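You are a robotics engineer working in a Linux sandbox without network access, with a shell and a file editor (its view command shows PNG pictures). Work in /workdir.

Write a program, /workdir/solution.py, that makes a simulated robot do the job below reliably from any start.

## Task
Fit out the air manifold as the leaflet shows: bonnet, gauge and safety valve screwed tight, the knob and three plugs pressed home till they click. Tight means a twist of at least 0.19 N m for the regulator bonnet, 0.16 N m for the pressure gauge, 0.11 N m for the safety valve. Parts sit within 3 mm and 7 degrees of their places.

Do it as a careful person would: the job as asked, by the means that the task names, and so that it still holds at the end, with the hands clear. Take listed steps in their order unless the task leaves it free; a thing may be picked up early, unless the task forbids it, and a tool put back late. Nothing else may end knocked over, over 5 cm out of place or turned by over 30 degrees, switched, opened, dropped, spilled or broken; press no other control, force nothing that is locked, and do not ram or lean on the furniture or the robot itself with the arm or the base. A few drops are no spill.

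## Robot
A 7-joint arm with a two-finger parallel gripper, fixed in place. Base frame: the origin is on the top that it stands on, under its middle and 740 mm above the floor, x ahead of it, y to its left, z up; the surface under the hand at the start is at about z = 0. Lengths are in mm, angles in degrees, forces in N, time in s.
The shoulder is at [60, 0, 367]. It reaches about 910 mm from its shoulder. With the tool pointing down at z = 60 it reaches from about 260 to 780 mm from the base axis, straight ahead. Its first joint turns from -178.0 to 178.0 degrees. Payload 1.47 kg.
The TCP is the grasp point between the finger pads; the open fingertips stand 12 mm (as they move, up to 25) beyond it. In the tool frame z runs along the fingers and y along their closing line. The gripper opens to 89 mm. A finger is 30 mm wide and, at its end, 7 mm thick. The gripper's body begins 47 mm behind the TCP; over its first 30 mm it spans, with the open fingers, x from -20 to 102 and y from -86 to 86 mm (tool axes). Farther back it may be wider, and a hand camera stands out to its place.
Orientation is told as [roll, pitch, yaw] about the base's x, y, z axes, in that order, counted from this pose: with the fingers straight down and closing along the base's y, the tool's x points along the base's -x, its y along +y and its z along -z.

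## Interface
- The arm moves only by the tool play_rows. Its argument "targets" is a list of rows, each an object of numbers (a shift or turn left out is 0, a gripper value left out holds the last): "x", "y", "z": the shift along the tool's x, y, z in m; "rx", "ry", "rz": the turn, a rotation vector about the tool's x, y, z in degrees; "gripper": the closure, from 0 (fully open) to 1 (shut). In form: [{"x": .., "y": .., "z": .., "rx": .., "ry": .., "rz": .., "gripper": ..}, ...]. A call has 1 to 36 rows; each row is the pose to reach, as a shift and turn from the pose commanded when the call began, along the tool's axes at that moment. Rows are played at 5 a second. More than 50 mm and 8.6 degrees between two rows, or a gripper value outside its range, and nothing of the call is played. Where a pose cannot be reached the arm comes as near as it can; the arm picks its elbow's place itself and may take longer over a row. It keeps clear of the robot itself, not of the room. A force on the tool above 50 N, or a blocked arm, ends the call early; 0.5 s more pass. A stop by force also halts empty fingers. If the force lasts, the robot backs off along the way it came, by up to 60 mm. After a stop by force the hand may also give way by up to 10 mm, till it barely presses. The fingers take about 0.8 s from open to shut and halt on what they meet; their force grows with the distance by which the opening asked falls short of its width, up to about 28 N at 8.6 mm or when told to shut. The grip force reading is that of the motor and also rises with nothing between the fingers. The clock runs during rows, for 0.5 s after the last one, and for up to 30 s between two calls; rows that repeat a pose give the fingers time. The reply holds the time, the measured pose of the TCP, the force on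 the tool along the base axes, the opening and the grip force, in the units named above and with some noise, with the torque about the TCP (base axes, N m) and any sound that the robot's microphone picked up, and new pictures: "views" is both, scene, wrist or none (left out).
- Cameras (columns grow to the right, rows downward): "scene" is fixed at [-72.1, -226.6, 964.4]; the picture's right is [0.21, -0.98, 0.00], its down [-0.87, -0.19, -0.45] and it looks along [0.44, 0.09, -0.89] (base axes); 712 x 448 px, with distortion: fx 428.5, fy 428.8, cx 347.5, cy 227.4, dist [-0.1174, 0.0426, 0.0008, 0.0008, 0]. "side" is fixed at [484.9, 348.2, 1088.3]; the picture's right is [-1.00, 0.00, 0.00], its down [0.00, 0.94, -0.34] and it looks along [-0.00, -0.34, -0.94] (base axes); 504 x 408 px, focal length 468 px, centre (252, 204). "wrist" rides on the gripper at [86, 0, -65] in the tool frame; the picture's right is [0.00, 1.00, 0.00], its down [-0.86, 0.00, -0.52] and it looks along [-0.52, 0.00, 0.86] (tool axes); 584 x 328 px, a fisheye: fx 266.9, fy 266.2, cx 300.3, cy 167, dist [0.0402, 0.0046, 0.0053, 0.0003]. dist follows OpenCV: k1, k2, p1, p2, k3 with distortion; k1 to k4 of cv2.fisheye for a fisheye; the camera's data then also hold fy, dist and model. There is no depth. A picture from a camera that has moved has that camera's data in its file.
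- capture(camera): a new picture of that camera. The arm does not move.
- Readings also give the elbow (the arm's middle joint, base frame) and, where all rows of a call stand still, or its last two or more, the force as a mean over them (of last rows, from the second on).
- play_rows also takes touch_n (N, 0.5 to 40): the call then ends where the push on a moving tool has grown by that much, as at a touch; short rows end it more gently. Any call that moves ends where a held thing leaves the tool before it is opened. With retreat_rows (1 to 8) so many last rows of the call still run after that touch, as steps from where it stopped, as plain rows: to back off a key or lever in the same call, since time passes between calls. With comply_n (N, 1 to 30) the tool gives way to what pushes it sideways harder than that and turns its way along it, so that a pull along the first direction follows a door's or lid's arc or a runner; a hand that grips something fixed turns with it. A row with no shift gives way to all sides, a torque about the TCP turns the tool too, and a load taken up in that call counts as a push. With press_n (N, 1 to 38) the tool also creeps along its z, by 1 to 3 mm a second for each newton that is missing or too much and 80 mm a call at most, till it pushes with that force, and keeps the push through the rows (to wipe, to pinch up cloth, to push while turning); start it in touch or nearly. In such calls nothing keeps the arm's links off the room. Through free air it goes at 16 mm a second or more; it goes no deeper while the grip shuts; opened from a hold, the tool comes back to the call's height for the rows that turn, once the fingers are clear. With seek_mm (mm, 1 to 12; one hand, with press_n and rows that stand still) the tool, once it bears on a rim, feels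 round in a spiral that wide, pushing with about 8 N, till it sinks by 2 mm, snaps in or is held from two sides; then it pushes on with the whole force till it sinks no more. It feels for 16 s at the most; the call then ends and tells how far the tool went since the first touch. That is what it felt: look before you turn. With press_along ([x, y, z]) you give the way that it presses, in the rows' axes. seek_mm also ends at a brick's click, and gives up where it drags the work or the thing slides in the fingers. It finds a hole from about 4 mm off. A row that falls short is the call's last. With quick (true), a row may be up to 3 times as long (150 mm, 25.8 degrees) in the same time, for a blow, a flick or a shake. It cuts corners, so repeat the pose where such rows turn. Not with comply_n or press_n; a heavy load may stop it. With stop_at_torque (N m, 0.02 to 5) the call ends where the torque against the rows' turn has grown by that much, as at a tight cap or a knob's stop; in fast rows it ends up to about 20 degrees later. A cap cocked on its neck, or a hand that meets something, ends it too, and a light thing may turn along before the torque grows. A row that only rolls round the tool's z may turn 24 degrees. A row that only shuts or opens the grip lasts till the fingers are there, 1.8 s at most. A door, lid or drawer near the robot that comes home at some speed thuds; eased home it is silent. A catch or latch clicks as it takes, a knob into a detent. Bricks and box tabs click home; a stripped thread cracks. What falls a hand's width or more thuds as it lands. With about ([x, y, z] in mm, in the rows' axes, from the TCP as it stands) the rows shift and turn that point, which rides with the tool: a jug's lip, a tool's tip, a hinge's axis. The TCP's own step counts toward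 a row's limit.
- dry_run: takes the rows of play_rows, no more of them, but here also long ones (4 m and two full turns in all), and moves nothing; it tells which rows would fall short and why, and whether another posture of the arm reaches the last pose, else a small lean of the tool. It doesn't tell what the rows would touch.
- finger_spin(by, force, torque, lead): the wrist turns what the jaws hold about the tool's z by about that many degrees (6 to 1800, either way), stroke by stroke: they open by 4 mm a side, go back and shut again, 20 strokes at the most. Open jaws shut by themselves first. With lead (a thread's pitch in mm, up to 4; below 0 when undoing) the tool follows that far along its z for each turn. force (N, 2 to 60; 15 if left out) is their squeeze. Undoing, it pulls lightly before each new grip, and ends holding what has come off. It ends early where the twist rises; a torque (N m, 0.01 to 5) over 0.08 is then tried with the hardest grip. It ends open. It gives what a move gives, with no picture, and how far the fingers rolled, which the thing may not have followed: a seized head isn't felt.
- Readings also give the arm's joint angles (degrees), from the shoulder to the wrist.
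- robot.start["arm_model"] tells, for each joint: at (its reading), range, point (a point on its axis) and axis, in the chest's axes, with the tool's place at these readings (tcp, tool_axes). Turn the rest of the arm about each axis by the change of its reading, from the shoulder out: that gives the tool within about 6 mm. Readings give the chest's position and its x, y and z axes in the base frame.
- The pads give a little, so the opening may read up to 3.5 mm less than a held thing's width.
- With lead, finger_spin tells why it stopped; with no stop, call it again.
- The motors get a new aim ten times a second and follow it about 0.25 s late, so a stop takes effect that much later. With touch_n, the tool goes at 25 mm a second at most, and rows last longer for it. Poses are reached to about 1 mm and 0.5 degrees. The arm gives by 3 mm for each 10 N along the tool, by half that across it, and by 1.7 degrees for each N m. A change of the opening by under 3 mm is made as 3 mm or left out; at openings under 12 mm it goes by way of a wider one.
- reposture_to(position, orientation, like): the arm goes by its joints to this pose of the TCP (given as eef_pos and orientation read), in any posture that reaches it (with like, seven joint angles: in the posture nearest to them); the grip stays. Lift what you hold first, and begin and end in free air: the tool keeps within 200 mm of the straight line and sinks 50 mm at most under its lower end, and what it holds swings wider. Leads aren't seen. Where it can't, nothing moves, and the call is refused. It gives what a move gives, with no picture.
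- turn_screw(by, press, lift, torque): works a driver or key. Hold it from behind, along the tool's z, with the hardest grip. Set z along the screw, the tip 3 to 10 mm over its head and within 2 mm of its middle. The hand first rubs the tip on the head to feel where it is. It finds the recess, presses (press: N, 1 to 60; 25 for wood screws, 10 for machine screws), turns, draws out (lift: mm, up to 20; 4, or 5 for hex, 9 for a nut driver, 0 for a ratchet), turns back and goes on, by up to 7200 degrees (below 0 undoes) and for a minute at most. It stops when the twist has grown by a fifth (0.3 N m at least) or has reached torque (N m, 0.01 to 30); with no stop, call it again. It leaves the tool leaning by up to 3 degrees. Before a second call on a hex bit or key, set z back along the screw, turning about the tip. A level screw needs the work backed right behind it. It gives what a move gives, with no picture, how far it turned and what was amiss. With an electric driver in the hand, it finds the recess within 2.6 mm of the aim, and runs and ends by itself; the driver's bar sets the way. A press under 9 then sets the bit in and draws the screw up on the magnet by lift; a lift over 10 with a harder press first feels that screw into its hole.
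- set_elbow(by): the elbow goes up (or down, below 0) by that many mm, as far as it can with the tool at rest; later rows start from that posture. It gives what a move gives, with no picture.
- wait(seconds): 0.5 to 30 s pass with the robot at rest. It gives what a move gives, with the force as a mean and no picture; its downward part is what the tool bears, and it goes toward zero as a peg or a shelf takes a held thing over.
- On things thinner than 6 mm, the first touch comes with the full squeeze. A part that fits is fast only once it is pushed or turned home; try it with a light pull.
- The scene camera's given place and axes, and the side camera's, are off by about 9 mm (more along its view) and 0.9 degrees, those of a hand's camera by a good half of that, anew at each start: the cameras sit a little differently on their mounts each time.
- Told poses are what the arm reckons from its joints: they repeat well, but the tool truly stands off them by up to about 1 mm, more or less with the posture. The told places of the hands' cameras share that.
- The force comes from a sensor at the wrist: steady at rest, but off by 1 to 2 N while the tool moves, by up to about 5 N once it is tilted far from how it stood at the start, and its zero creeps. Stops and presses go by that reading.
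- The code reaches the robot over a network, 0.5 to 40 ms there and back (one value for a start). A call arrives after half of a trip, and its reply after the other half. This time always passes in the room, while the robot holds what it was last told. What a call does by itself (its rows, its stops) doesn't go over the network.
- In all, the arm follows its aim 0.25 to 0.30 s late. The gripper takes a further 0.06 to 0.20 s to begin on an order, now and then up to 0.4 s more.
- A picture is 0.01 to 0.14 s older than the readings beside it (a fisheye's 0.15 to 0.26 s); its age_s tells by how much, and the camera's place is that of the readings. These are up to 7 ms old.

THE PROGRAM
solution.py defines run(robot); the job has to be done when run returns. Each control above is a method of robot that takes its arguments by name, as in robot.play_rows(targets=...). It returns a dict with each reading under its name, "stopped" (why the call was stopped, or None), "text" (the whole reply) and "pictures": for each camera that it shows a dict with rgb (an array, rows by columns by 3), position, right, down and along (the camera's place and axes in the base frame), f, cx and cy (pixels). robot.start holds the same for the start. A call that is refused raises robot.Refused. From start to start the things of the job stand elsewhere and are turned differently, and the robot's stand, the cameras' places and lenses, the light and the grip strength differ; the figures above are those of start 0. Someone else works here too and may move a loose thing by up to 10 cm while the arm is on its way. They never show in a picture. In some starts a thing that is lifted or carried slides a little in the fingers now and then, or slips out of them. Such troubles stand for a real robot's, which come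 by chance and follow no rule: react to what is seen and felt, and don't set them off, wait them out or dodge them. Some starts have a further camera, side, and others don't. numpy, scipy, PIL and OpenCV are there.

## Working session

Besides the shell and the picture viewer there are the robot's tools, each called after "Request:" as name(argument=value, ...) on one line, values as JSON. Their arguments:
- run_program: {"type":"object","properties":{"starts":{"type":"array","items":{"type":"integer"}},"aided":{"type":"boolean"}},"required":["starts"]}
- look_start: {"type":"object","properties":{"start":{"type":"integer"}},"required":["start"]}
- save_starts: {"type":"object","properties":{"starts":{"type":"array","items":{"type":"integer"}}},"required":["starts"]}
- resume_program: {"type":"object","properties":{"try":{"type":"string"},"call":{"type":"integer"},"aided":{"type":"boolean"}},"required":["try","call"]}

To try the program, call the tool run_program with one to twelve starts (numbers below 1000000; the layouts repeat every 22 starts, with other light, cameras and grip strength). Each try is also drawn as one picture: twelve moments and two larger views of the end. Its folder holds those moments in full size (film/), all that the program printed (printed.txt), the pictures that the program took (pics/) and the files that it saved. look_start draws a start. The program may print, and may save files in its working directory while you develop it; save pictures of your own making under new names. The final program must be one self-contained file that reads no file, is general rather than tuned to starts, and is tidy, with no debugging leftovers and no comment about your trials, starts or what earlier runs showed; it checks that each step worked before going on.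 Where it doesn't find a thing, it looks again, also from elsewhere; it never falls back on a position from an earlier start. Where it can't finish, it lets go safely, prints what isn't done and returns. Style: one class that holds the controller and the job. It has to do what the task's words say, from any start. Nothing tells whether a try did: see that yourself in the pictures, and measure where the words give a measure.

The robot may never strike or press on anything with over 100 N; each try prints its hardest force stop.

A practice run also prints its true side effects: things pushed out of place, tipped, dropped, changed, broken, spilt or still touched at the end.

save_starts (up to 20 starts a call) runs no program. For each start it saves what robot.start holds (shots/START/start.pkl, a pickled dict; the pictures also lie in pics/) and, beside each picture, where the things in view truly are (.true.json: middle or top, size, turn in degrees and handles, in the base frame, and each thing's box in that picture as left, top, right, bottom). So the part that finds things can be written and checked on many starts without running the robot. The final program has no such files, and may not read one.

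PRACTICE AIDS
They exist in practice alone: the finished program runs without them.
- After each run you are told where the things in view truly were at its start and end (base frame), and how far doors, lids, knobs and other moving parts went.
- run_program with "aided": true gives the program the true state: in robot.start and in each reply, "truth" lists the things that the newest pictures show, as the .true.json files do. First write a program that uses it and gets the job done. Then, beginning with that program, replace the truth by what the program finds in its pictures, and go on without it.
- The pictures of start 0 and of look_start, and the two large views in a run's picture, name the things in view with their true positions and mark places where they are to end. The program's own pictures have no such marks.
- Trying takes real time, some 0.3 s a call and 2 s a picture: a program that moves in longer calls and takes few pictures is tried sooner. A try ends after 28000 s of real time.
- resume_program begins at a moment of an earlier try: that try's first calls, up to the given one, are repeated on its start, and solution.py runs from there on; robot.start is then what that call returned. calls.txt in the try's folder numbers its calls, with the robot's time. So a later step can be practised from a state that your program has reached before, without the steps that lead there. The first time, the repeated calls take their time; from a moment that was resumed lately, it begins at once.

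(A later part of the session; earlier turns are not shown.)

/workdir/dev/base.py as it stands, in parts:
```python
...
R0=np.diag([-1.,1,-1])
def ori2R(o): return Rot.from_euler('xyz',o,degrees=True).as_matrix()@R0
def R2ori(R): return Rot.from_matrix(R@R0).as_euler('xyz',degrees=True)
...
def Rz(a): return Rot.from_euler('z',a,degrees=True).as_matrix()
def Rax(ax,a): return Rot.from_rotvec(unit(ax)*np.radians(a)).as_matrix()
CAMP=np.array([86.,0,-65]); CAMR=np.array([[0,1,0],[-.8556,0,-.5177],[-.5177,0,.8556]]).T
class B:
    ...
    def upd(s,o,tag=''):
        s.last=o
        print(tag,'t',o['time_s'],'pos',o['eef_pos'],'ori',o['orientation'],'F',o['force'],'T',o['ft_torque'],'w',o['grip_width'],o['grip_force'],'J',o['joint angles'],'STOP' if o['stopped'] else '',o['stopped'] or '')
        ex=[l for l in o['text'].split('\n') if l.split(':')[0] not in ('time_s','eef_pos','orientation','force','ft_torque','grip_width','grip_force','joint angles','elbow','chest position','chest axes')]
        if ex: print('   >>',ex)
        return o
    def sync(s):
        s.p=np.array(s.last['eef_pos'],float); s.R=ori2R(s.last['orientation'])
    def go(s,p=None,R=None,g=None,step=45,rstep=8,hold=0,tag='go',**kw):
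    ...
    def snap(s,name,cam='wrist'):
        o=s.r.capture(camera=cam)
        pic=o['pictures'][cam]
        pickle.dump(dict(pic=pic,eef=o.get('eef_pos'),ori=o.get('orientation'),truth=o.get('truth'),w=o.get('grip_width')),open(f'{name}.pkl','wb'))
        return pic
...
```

View /tmp/a.png

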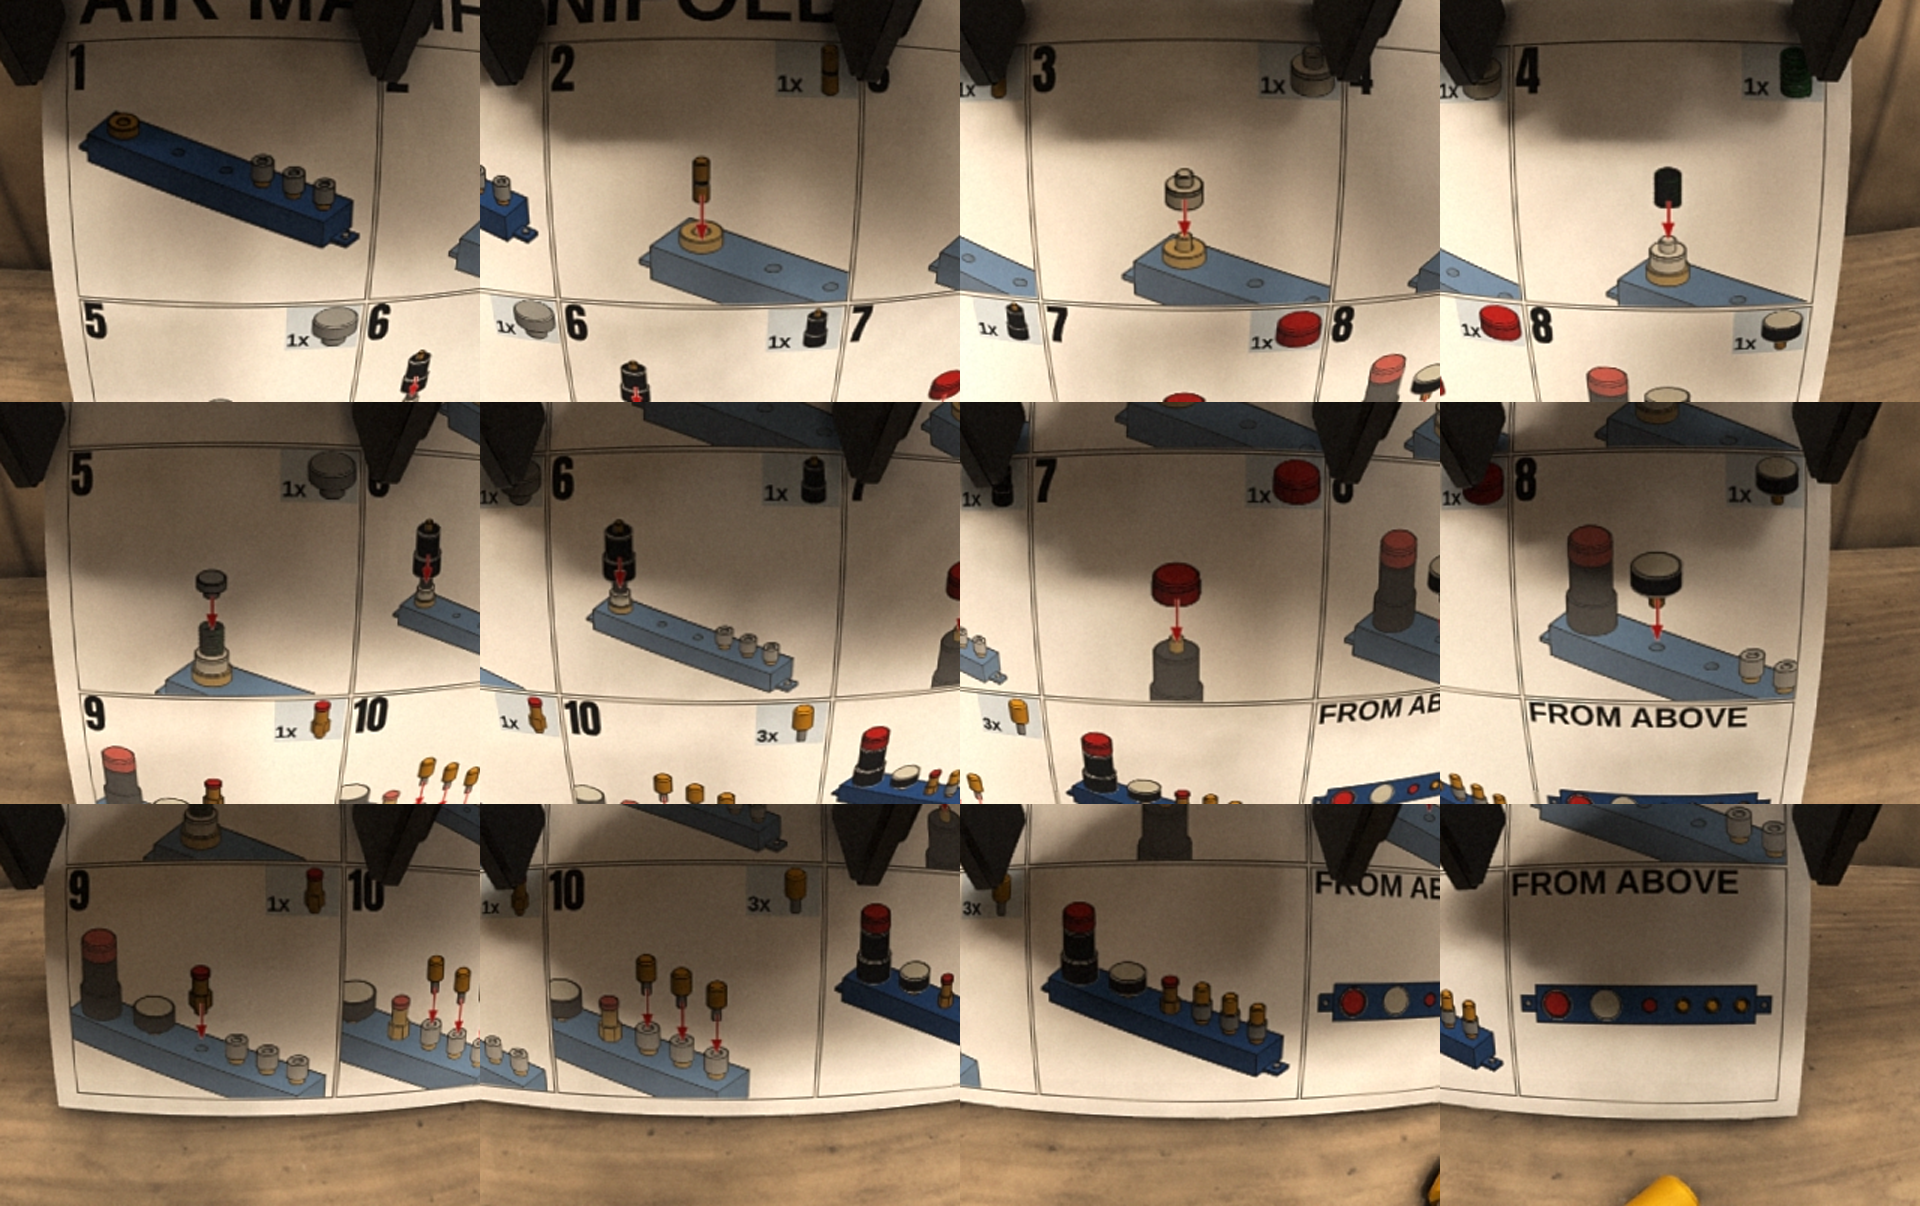

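View /tmp/b.png

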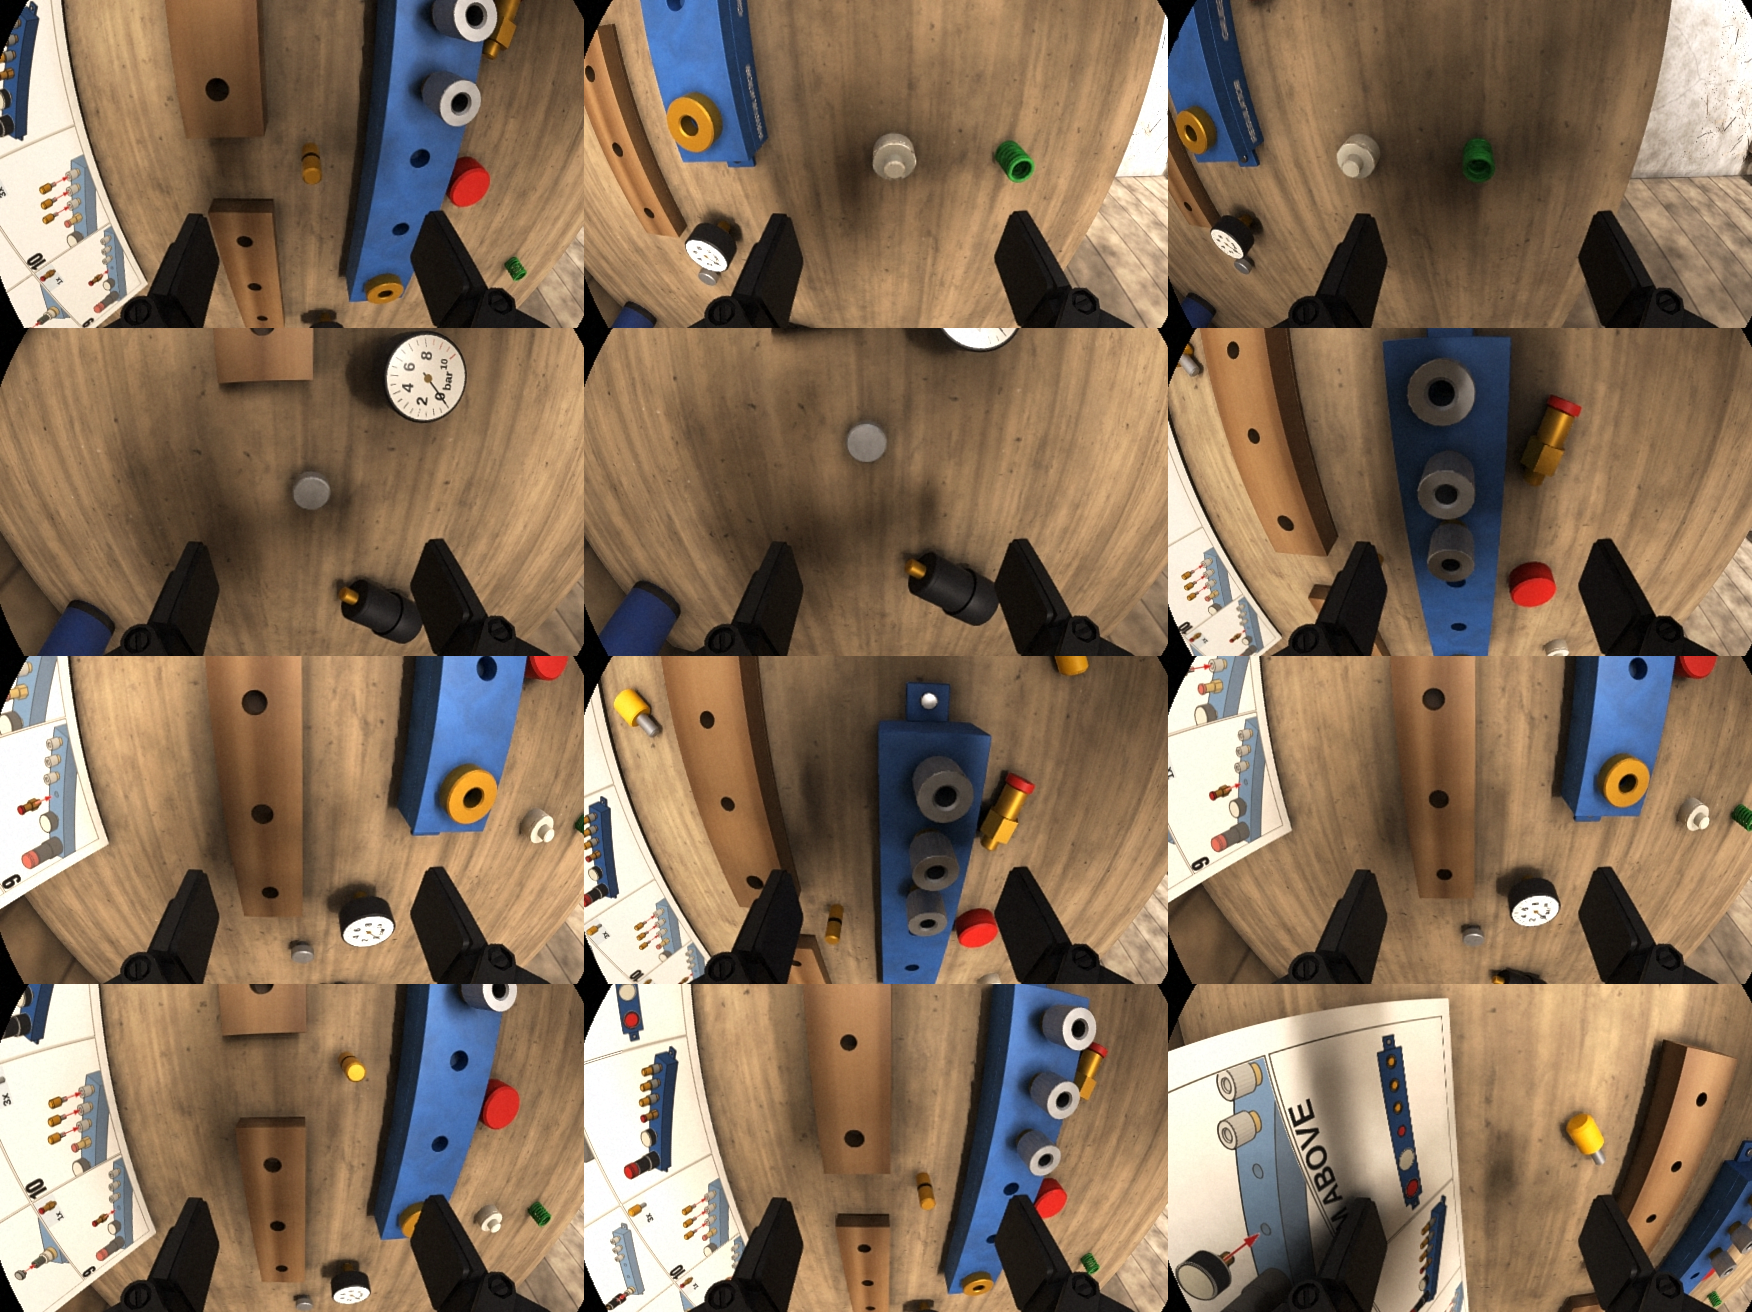

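View /tmp/m12.png

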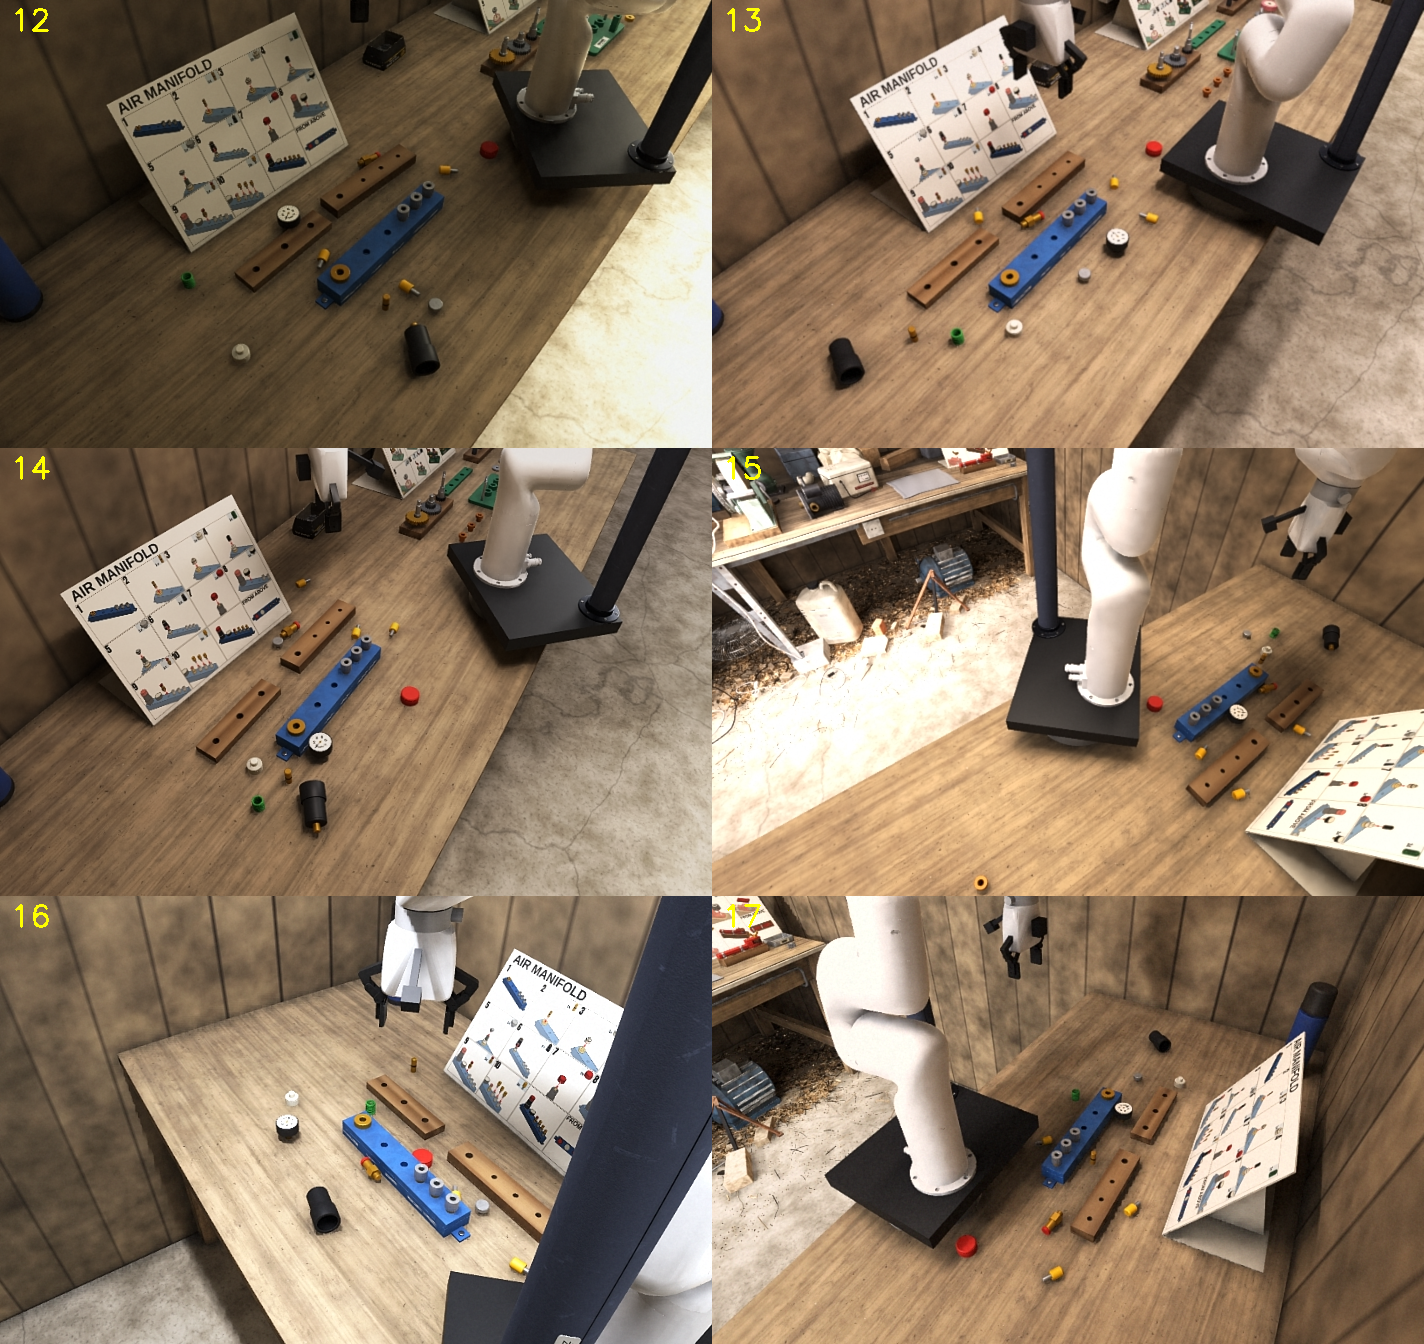

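View /tmp/m18.png

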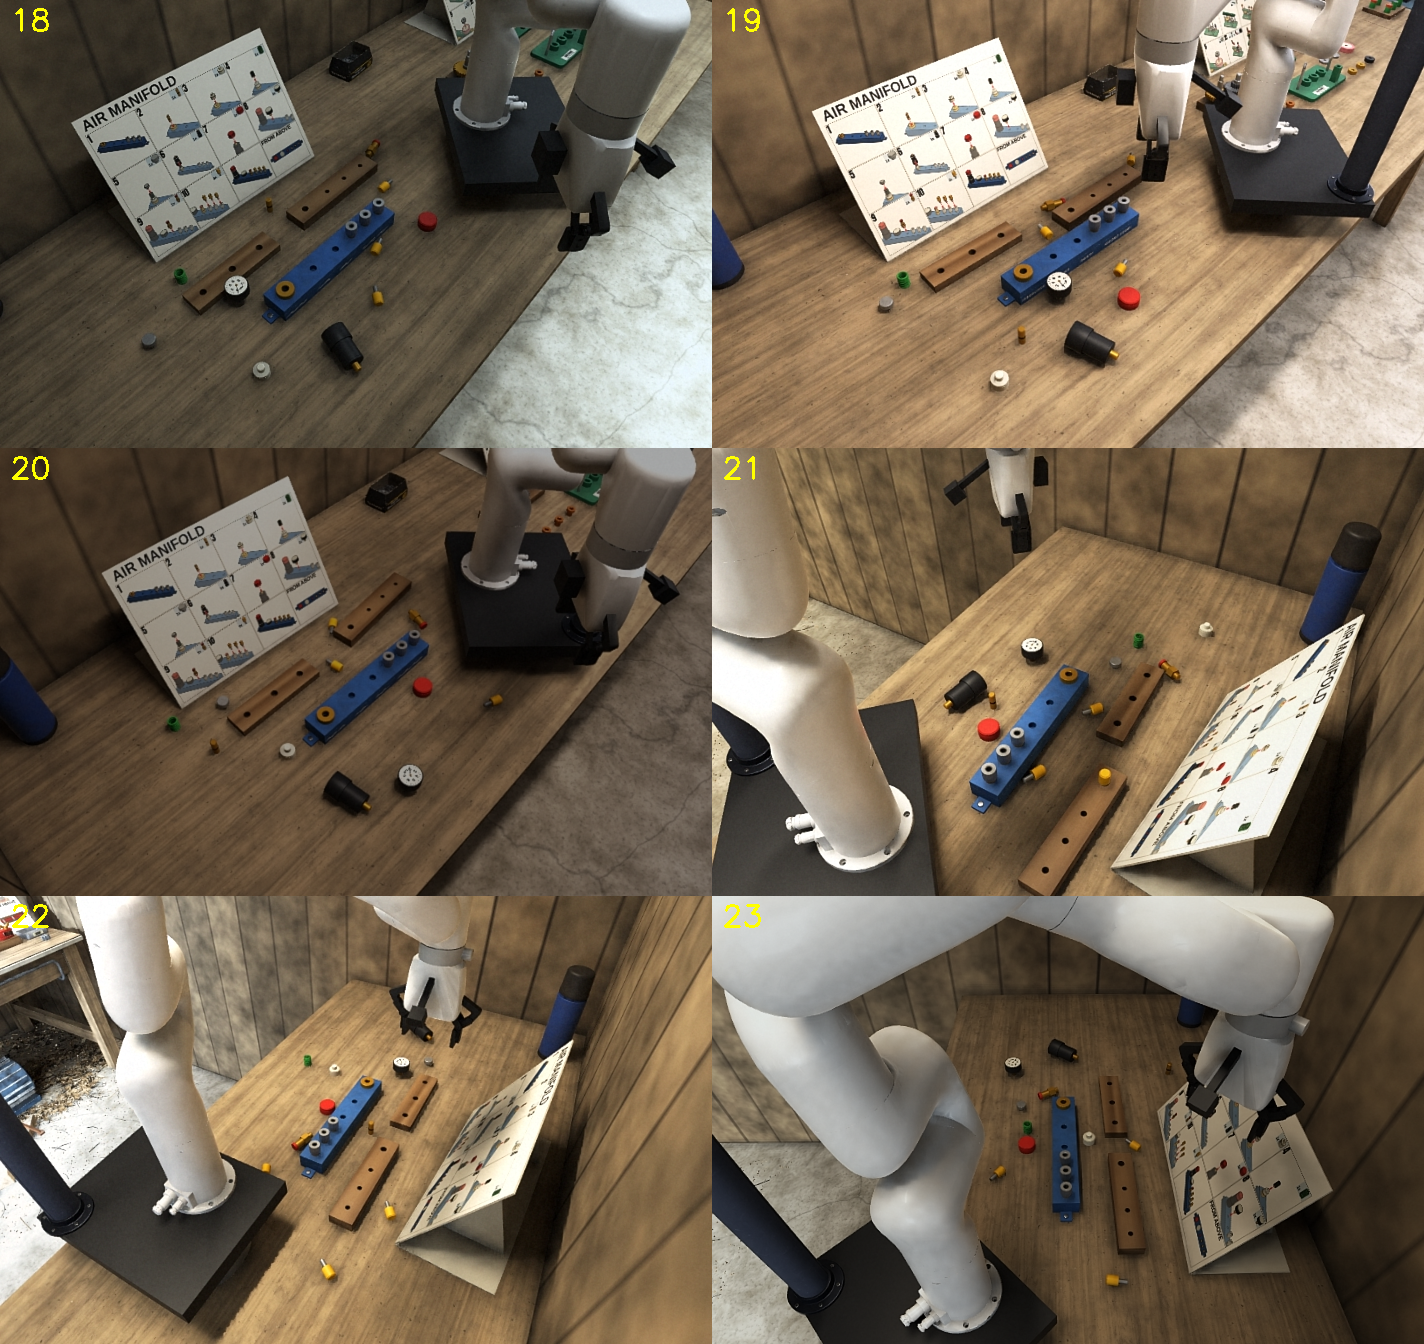

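```bash
cd /workdir; python3 - <<'E'
import pickle,numpy as np
exec(open('dev/base.py').read())
np.set_printoptions(precision=3,suppress=True,linewidth=200)
def zero(m):
    P=np.array(m['point'],float);A=np.array(m['axis'],float);t=np.array(m['tcp'],float);T=np.array(m['tool_axes']).T
    A/=np.linalg.norm(A,axis=1)[:,None]
    for i in range(7):
        R=Rax(A[i],-m['at'][i]); 
        P[i+1:]=(P[i+1:]-P[i])@R.T+P[i]; A[i+1:]=A[i+1:]@R.T; t=R@(t-P[i])+P[i]; T=R@T
    return P,A,t,T
for s in list(range(0,26,2))+[44,45]:
    d=pickle.load(open(f'shots/{s}/start.pkl','rb'))
    P,A,t,T=zero(d['arm_model'])
    if s==0: print(P,A,t,T,sep='\n')
    w=d['pictures']['wrist']; R=ori2R(d['orientation'])
    print(s,P[0],t,R.T@(w['position']-np.array(d['eef_pos'])),R.T@w['along'],R.T@w['right'],w['f'],w['fy'],w['cx'],w['cy'],w['dist'], d['pictures']['scene']['position'],d['pictures']['scene']['f'])
E
```

```text
[[ 60.      0.      0.   ]
 [ 60.      0.      0.   ]
 [ 59.991  -0.044 293.02 ]
 [112.537  -0.069 293.084]
 [ 35.095  -0.004 635.568]
 [ 35.095  -0.004 635.568]
 [-40.962  -0.037 732.553]]
[[ 0.  0.  1.]
 [ 0.  1.  0.]
 [-0. -0.  1.]
 [ 0.  1.  0.]
 [-0. -0.  1.]
 [ 0.  1.  0.]
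 [-0. -0.  1.]]
[-40.896  -0.081 882.353]
[[-1. -0. -0.]
 [ 0. -1. -0.]
 [-0. -0.  1.]]
0 [60.  0.  0.] [-40.896  -0.081 882.353] [ 86.001  -0.35  -64.3  ] [-0.518 -0.001  0.856] [-0.002  1.    -0.   ] 266.9 266.2 300.3 167.0 [0.04  0.005 0.005 0.   ] [ -72.1 -226.6  964.4] 428.5
2 [60.  0.  0.] [-40.88   -0.005 882.316] [ 86.786  -0.29  -64.652] [-0.517 -0.002  0.856] [-0.002  1.     0.001] 266.9 266.2 300.3 167.0 [0.04  0.005 0.005 0.   ] [962.7 254.2 874.2] 418.2
4 [60.  0.  0.] [-41.2    -0.035 882.281] [ 85.9   0.4 -64.5] [-0.516 -0.001  0.856] [-0.003  1.    -0.001] 266.9 266.2 300.3 167.0 [0.04  0.005 0.005 0.   ] [604.8 905.1 786.8] 425.4
6 [60.  0.  0.] [-40.966   0.115 882.441] [ 87.   -0.5 -63.9] [-0.517 -0.     0.856] [0.001 1.    0.001] 266.9 266.2 300.3 167.0 [0.04  0.005 0.005 0.   ] [-170.9  857.9  862.2] 504.2
8 [60.  0.  0.] [-41.072   0.086 882.283] [ 86.1   0.5 -64.4] [-0.517  0.001  0.856] [ 0.001  1.    -0.   ] 266.9 266.2 300.3 167.0 [0.04  0.005 0.005 0.   ] [480.7 731.7 876.3] 523.1
10 [60.  0.  0.] [-40.916  -0.072 882.46 ] [ 86.901  -0.461 -64.399] [-0.518  0.002  0.855] [ 0.     1.    -0.003] 266.9 266.2 300.3 167.0 [0.04  0.005 0.005 0.   ] [991.6 260.8 841.6] 434.8
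12 [60.  0.  0.] [-40.982  -0.238 882.383] [ 86.9  -0.8 -63.8] [-0.516 -0.001  0.857] [0.001 1.    0.001] 266.9 266.2 300.3 167.0 [0.04  0.005 0.005 0.   ] [531.6 914.  799. ] 549.3
14 [60.  0.  0.] [-40.991   0.047 882.358] [ 86.801   0.36  -64.099] [-0.516 -0.002  0.856] [-0.     1.     0.002] 266.9 266.2 300.3 167.0 [0.04  0.005 0.005 0.   ] [638.1 848.5 802.4] 508.5
16 [60.  0.  0.] [-41.112  -0.112 882.403] [ 86.4  -0.4 -64.4] [-0.517 -0.001  0.856] [-0.001  1.     0.   ] 266.9 266.2 300.3 167.0 [0.04  0.005 0.005 0.   ] [-294.2  263.2  716.3] 549.3
18 [60.  0.  0.] [-40.875   0.076 882.32 ] [ 85.9  -0.4 -64.3] [-0.518  0.001  0.855] [-0.     1.    -0.001] 266.9 266.2 300.3 167.0 [0.04  0.005 0.005 0.   ] [403.8 933.3 849.6] 549.3
20 [60.  0.  0.] [-41.08    0.111 882.258] [ 86.101   0.45  -64.5  ] [-0.517 -0.002  0.856] [0.    1.    0.002] 266.9 266.2 300.3 167.0 [0.04  0.005 0.005 0.   ] [382.1 881.8 908.8] 549.3
22 [60.  0.  0.] [-40.862  -0.074 882.394] [ 86.9   0.  -64.2] [-0.517 -0.     0.856] [0.001 1.    0.001] 266.9 266.2 300.3 167.0 [0.04  0.005 0.005 0.   ] [-222.1 -447.8  708.7] 427.1
24 [60.  0.  0.] [-40.949   0.03  882.397] [ 85.999  -0.45  -64.5  ] [-0.517  0.     0.856] [ 0.  1. -0.] 266.9 266.2 300.3 167.0 [0.04  0.005 0.005 0.   ] [854.3 375.5 913.6] 502.2
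44 [60.  0.  0.] [-40.951  -0.064 882.374] [ 85.9   0.5 -64.1] [-0.519 -0.001  0.855] [-0.001  1.     0.001] 266.9 266.2 300.3 167.0 [0.04  0.005 0.005 0.   ] [ -77.8 -457.8  852.7] 408.9
45 [60.  0.  0.] [-40.896  -0.059 882.415] [ 86.7  -0.4 -64.5] [-0.517 -0.001  0.856] [-0.001  1.     0.   ] 266.9 266.2 300.3 167.0 [0.04  0.005 0.005 0.   ] [429.8 786.2 849.2] 456.4
```

```bash
cd /workdir; cat >> dev/base.py <<'E'
JP=np.array([[60,0,367],[60,0,367],[60,0,660],[112.5,0,660],[35,0,1002.5],[35,0,1002.5],[-41,0,1099.5]],float)
JA=np.array([[0,0,1],[0,1,0],[0,0,1],[0,1,0],[0,0,1],[0,1,0],[0,0,1]],float)
JLO=np.array([-175,-116,-175,-3,-175,-95,-175.]); JHI=np.array([175,118,175,181,175,178,175.])
def fk(q):
    R=np.eye(3); t=np.zeros(3); P=[];A=[]
    for i in range(7):
        P.append(R@JP[i]+t); A.append(R@JA[i])
        c,s=np.cos(np.radians(q[i])),np.sin(np.radians(q[i]))
        Q=np.array([[c,-s,0],[s,c,0],[0,0,1]]) if JA[i,2] else np.array([[c,0,s],[0,1,0],[-s,0,c]])
        t=t+R@(JP[i]-Q@JP[i]); R=R@Q
    return R@np.array([-41,0,1249.4])+t,R@np.diag([-1.,-1,1]),np.array(P),np.array(A)
def ik1(p,R,q):
    q=np.array(q,float)
    for it in range(80):
        t,T,P,A=fk(q)
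        e=np.r_[p-t,200*Rot.from_matrix(R@T.T).as_rotvec()]
        if np.abs(e).max()<.05: return q
        J=np.r_[np.cross(A,t-P).T,200*A.T]
        W=np.diag([1,1,.15,1,1,1,1.]); Jw=J@W
        d=np.degrees(W@Jw.T@np.linalg.solve(Jw@Jw.T+100*np.eye(6),e)); d*=min(1,25/np.abs(d).max())
        q=q+d
        for j in (4,6): q[j]=(q[j]+180)%360-180
        q=np.clip(q,JLO+1,JHI-1)
def ik(p,R):
    az=np.degrees(np.arctan2(p[1],p[0]-60)); best=None
    for j5,j6 in((0,60),(0,-40),(80,60),(-80,60)):
        for j7 in (0,120,-120):
            q=ik1(p,R,[az,10,0,110,j5,j6,j7])
            if q is not None:
                c=abs(q[2])*2+abs(q[4])*.5+max(0,abs(q[6])-150)*3
                if best is None or c<best[0]: best=(c,q)
    return None if best is None else best[1]
def jump(s,p,R):
    p=np.array(p,float); q=ik(p,R)
    o=s.upd(s.r.reposture_to(position=[float(v) for v in p],orientation=[float(v) for v in R2ori(R)],like=[float(v) for v in q]),'jump')
    s.p,s.R=p,R
    return o
B.jump=jump
def Rd(yaw,tilt=0):
    return Rz(yaw)@R0@Rax([0,1,0],tilt)
E
cat > dev/e2.py <<'E'
def run(robot):
    b=B(robot); k=0
    def look(t,yaw,tilt,dist,name,jump=False):
        nonlocal k
        R=Rd(yaw,tilt); C=R@CAMR
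        p=np.array(t,float)-C[:,2]*dist+C[:,1]*dist*0.15-R@CAMP
        q=ik(p,R)
        if q is None: print('no ik',name,yaw,tilt); return
        cur=np.array(b.last['joint angles'])
        if np.abs(q-cur).max()>70 or jump:
            b.go([b.p[0],b.p[1],max(b.p[2],220)]); b.jump([p[0],p[1],max(p[2],220)],R)
        b.go(p,R,hold=2); b.sync() if np.linalg.norm(b.p-b.last['eef_pos'])>3 else None
        b.snap(f'{name}_{k}'); k+=1
    b.jump([450,-50,300],Rd(180))
    # manifold
    for yaw in (180,225,270,315,135,90,45):
        look([450,-115,40],yaw,15,260,'man')
    for x in (330,430,540):
        for yaw,tilt in ((180,30),(180,0),(225,10),(270,10),(135,10)):
            look([x,-115,50],yaw,tilt,170,'man')
    for name,t in (('piston',(567,6,13)),('spring',(568,90,14)),('knob',(431,-48,10)),('gauge',(644,-153,21)),('valve',(306,-55,11)),('poppet',(406,-177,18)),('seat',(720,-205,9))):
        for yaw,tilt in ((180,20),(270,10),(225,-10)):
            look(t,yaw,tilt,170,name)
E
cat dev/base.py dev/e2.py > solution.py; python3 - <<'E'
exec(open('/workdir/dev/base.py').read())
np.set_printoptions(precision=2,suppress=True,linewidth=200)
print(fk([-96.71, -52.96, 75.86, 132.37, 53.35, 74.83, 131.15])[:2])
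print((Rd(180,30)@CAMR)[:,2],Rd(180,30)[:,2],ik(np.array([450,-50,300]),Rd(180)))
for k in range(12):
    d=pickle.load(open(f'/workdir/runs/003_start0/leaf{k}.pkl','rb')); w=d['pic']
    print(d['eef'],d['ori'],w['position'],w['along'])
    if d['eef'] is not None: R=ori2R(d['ori']); print(R.T@(w['position']-np.array(d['eef'])),R.T@w['along'])
print(d['truth'])
E
```

```text
(array([459.67, -55.2 , 261.8 ]), array([[-1., -0.,  0.],
       [-0.,  1.,  0.],
       [-0.,  0., -1.]]))
[-0.02  0.   -1.  ] [ 0.5  -0.   -0.87] [ -7.32 -12.81   0.02 135.1    0.    57.71  -7.31]
None None [ 528.3 -380.   277.1] [-0.05 -0.81 -0.59]
None None [ 427.7 -373.1  277.4] [-0.05 -0.81 -0.59]
None None [ 327.9 -366.7  277.9] [-0.05 -0.81 -0.59]
None None [ 227.8 -359.8  278. ] [-0.05 -0.81 -0.59]
None None [ 227.8 -309.2  207.9] [-0.05 -0.81 -0.59]
None None [ 328.1 -316.7  208. ] [-0.05 -0.81 -0.59]
None None [ 427.9 -323.8  207.7] [-0.05 -0.81 -0.59]
None None [ 528.  -330.5  206.9] [-0.05 -0.81 -0.59]
None None [ 526.8 -280.7  137.2] [-0.05 -0.81 -0.59]
None None [ 426.8 -273.9  137.6] [-0.05 -0.81 -0.59]
None None [ 327.6 -266.9  138.3] [-0.05 -0.81 -0.59]
None None [ 226.7 -260.   137.7] [-0.05 -0.81 -0.59]
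[{'name': 'valve poppet', 'centre': [406.0, -177.0, 18.0], 'size': [12.0, 12.0, 36.0], 'yaw': -11.0, 'tilt': 0, 'foot_top_z': [0.0, 36.0]}, {'name': 'nylon piston', 'centre': [567.0, 6.0, 13.0], 'size': [28.0, 28.0, 26.0], 'yaw': -9.0, 'tilt': 0, 'foot_top_z': [0.0, 26.0]}, {'name': 'coil spring', 'centre': [568.0, 90.0, 14.0], 'size': [20.0, 20.0, 28.0], 'yaw': -77.0, 'tilt': 0, 'foot_top_z': [0.0, 28.0]}, {'name': 'spring seat', 'centre': [720.0, -205.0, 9.0], 'size': [24.0, 24.0, 18.0], 'yaw': -56.0, 'tilt': 0, 'foot_top_z': [0.0, 18.0]}, {'name': 'regulator bonnet', 'centre': [842.0, -142.0, 21.0], 'size': [45.0, 45.0, 84.0], 'yaw': -124.0, 'tilt': 95, 'foot_top_z': [-5.0, 47.0]}, {'name': 'regulator knob', 'centre': [431.0, -48.0, 10.0], 'size': [39.0, 39.0, 20.0], 'yaw': -147.0, 'tilt': 0, 'foot_top_z': [0.0, 20.0]}, {'name': 'pressure gauge', 'centre': [644.0, -153.0, 21.0], 'size': [44.0, 44.0, 41.0], 'yaw': -179.0, 'tilt': 0, 'foot_top_z': [0.0, 41.0]}, {'name': 'safety valve', 'centre': [306.0, -55.0, 11.0], 'size': [23.0, 23.0, 52.0], 'yaw': 162.0, 'tilt': 94, 'foot_top_z': [-2.0, 25.0]}, {'name': 'blanking plug', 'centre': [194.0, -32.0, 9.0], 'size': [18.0, 18.0, 39.0], 'yaw': -152.0, 'tilt': 90, 'foot_top_z': [0.0, 18.0]}, {'name': 'blanking plug', 'centre': [64.0, -251.0, 9.0], 'size': [18.0, 18.0, 39.0], 'yaw': 57.0, 'tilt': 90, 'foot_top_z': [0.0, 18.0]}, {'name': 'blanking plug', 'centre': [227.0, -300.0, 9.0], 'size': [18.0, 18.0, 39.0], 'yaw': -51.0, 'tilt': 90, 'foot_top_z': [-2.0, 19.0]}, {'name': 'leaflet', 'centre': [367.0, -451.0, 133.0], 'size': [420.0, 193.0, 265.0], 'yaw': 176.0, 'tilt': 0, 'foot_top_z': [0.0, 265.0]}, {'name': 'plug block', 'centre': [270.0, -230.0, 12.0], 'size': [230.0, 50.0, 24.0], 'yaw': 180.0, 'tilt': 0, 'foot_top_z': [0.0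, 24.0]}, {'name': 'box of wood screws', 'centre': [-100.0, -510.0, 26.0], 'size': [112.0, 72.0, 52.0], 'yaw': -174.0, 'tilt': 0, 'foot_top_z': [0.0, 52.0]}, {'name': 'drilled block', 'centre': [550.0, -230.0, 9.0], 'size': [200.0, 50.0, 18.0], 'yaw': 180.0, 'tilt': 0, 'foot_top_z': [0.0, 18.0]}]
```

Request:
run_program(starts=[0], aided=true)

```text
start 0: the program crashed; ended at 177 s after 126 calls; force stops 0; side effects: none; picture: runs/004_start0/film.png
truly, at the start (base frame, mm): valve poppet middle [406.0, -177.0, 18.0], turned -11.0 degrees; nylon piston middle [567.0, 6.0, 13.0], turned -9.0 degrees; coil spring middle [568.0, 90.0, 14.0], turned -77.0 degrees; spring seat middle [720.0, -205.0, 9.0], turned -56.0 degrees; regulator bonnet middle [842.0, -142.0, 21.0], turned -124.0 degrees; regulator knob middle [431.0, -48.0, 10.0], turned -147.0 degrees; pressure gauge middle [644.0, -153.0, 21.0], turned -179.0 degrees; safety valve middle [306.0, -55.0, 11.0], turned 162.0 degrees; blanking plug middle [194.0, -32.0, 9.0], turned -152.0 degrees; blanking plug middle [64.0, -251.0, 9.0], turned 57.0 degrees; blanking plug middle [227.0, -300.0, 9.0], turned -51.0 degrees; drilled block middle [550.0, -230.0, 9.0], turned 180.0 degrees; plug block middle [270.0, -230.0, 12.0], turned 180.0 degrees; leaflet middle [368.0, -449.0, 133.0], turned 176.0 degrees
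truly, at the end (base frame, mm): valve poppet middle [406.0, -177.0, 18.0], turned -11.0 degrees; nylon piston middle [567.0, 6.0, 13.0], turned -9.0 degrees; coil spring middle [568.0, 90.0, 14.0], turned -77.0 degrees; spring seat middle [720.0, -205.0, 9.0], turned -56.0 degrees; regulator bonnet middle [842.0, -142.0, 21.0], turned -124.0 degrees; regulator knob middle [431.0, -48.0, 10.0], turned -147.0 degrees; pressure gauge middle [644.0, -153.0, 21.0], turned -179.0 degrees; safety valve middle [306.0, -55.0, 11.0], turned 162.0 degrees; blanking plug middle [194.0, -32.0, 9.0], turned -152.0 degrees; blanking plug middle [64.0, -251.0, 9.0], turned 57.0 degrees; blanking plug middle [227.0, -300.0, 9.0], turned -51.0 degrees; drilled block middle [550.0, -230.0, 9.0], turned 180.0 degrees; flask cup middle [930.0, -510.0, 232.0], turned 180.0 degrees; leaflet middle [368.0, -449.0, 133.0], turned 176.0 degrees; vacuum flask middle [930.0, -510.0, 127.0], turned -180.0 degrees
-180.0]"]
jump t 166.6 pos [406.0, -212.9, 220.5] ori [0.0, 10.0, -90.1] F [0.3, -0.4, 0.4] T [0.03, 0.03, 0.02] w 88.8 0.2 J [-33.5, 1.0, -1.8, 133.8, 10.4, 51.4, -132.2]  
go t 168.2 pos [405.7, -212.8, 106.7] ori [0.0, 10.0, -90.0] F [0.2, -0.7, 0.3] T [0.08, 0.01, 0.02] w 88.8 0.0 J [-33.5, 16.8, -0.6, 136.9, 15.6, 33.0, -137.8]  
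   >> ['mean force: [0.64, -0.82, -0.25]', "joints allow a turn about the tool's z of: [340.0, -40.0]"]
go t 169.4 pos [405.6, -212.5, 220.2] ori [0.1, 9.8, -89.9] F [0.3, -0.7, 0.4] T [0.07, 0.03, 0.01] w 88.8 0.0 J [-33.0, 0.9, -2.3, 134.1, 10.4, 51.2, -132.3]  
   >> ["joints allow a turn about the tool's z of: [300.0, -40.0]"]
jump t 171.7 pos [403.6, -178.7, 219.5] ori [0.1, -10.1, -135.0] F [-0.1, 0.8, -0.1] T [-0.14, -0.03, 0.02] w 88.8 0.1 J [-27.4, -3.6, 4.2, 139.8, -12.3, 48.1, -59.5]  
go t 173.2 pos [403.2, -179.0, 113.6] ori [0.1, -10.1, -135.0] F [-0.1, 0.8, 0.0] T [-0.14, -0.03, 0.0] w 88.8 0.0 J [-22.9, 12.3, -1.8, 142.7, -18.6, 29.7, -53.1]  
   >> ['mean force: [0.2, 0.55, -0.18]', "joints allow a turn about the tool's z of: [290.0, -130.0]"]
go t 175.7 pos [669.6, -205.1, 90.2] ori [-0.2, 20.0, 179.9] F [0.7, -0.6, 0.9] T [0.08, 0.12, 0.06] w 88.8 0.1 J [-24.6, 43.7, 6.1, 103.1, 11.5, 15.0, -31.5]  
   >> ['mean force: [1.23, -0.98, 0.78]', "joints allow a turn about the tool's z of: [240.0, -190.0]"]
go t 177.1 pos [669.2, -204.6, 220.1] ori [-0.2, 20.0, 180.0] F [0.6, -0.7, 0.8] T [0.09, 0.12, 0.05] w 88.8 0.0 J [-23.6, 28.4, 4.2, 103.5, 10.0, 29.8, -28.1]  
   >> ["joints allow a turn about the tool's z of: [230.0, -190.0]"]
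Traceback (most recent call last):
  File "solution.py", line 111, in run
    look(t,yaw,tilt,170,name)
    ~~~~^^^^^^^^^^^^^^^^^^^^^
  File "solution.py", line 99, in look
    b.go([b.p[0],b.p[1],max(b.p[2],220)]); b.jump([p[0],p[1],max(p[2],220)],R)
                                           ~~~~~~^^^^^^^^^^^^^^^^^^^^^^^^^^^^^
  File "solution.py", line 83, in jump
    o=s.upd(s.r.reposture_to(position=[float(v) for v in p],orientation=[float(v) for v in R2ori(R)],like=[float(v) for v in q]),'jump')
                                                                                                                             ^
TypeError: 'NoneType' object is not iterable
```

```bash
cd /workdir; cat > /tmp/m2.py <<'E'
import pickle,cv2,numpy as np,glob
fs=sorted(glob.glob('runs/004_start0/*.pkl'),key=lambda f:int(f.split('_')[-1][:-4]))
print([f.split('/')[-1] for f in fs])
def L(n): return cv2.cvtColor(pickle.load(open(n,'rb'))['pic']['rgb'],cv2.COLOR_RGB2BGR)
ims=[L(fs[k]) for k in (0,2,3,7,8,10,12,15,17)]
cv2.imwrite('/tmp/a.png',np.vstack([np.hstack(ims[i:i+3]) for i in (0,3,6)]))
ims=[cv2.resize(L(f)[77:177,250:350],None,fx=3,fy=3,interpolation=cv2.INTER_CUBIC) for f in fs if 'man' not in f][:18]
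cv2.imwrite('/tmp/b.png',np.vstack([np.hstack(ims[i:i+6]) for i in (0,6,12)]))
E
python3 /tmp/m2.py
```

```text
['man_0.pkl', 'man_1.pkl', 'man_2.pkl', 'man_3.pkl', 'man_4.pkl', 'man_5.pkl', 'man_6.pkl', 'man_7.pkl', 'man_8.pkl', 'man_9.pkl', 'man_10.pkl', 'man_11.pkl', 'man_12.pkl', 'man_13.pkl', 'man_14.pkl', 'man_15.pkl', 'man_16.pkl', 'man_17.pkl', 'man_18.pkl', 'man_19.pkl', 'man_20.pkl', 'man_21.pkl', 'piston_22.pkl', 'piston_23.pkl', 'piston_24.pkl', 'spring_25.pkl', 'spring_26.pkl', 'spring_27.pkl', 'knob_28.pkl', 'knob_29.pkl', 'knob_30.pkl', 'gauge_31.pkl', 'gauge_32.pkl', 'gauge_33.pkl', 'valve_34.pkl', 'valve_35.pkl', 'valve_36.pkl', 'poppet_37.pkl', 'poppet_38.pkl', 'poppet_39.pkl', 'seat_40.pkl']
```

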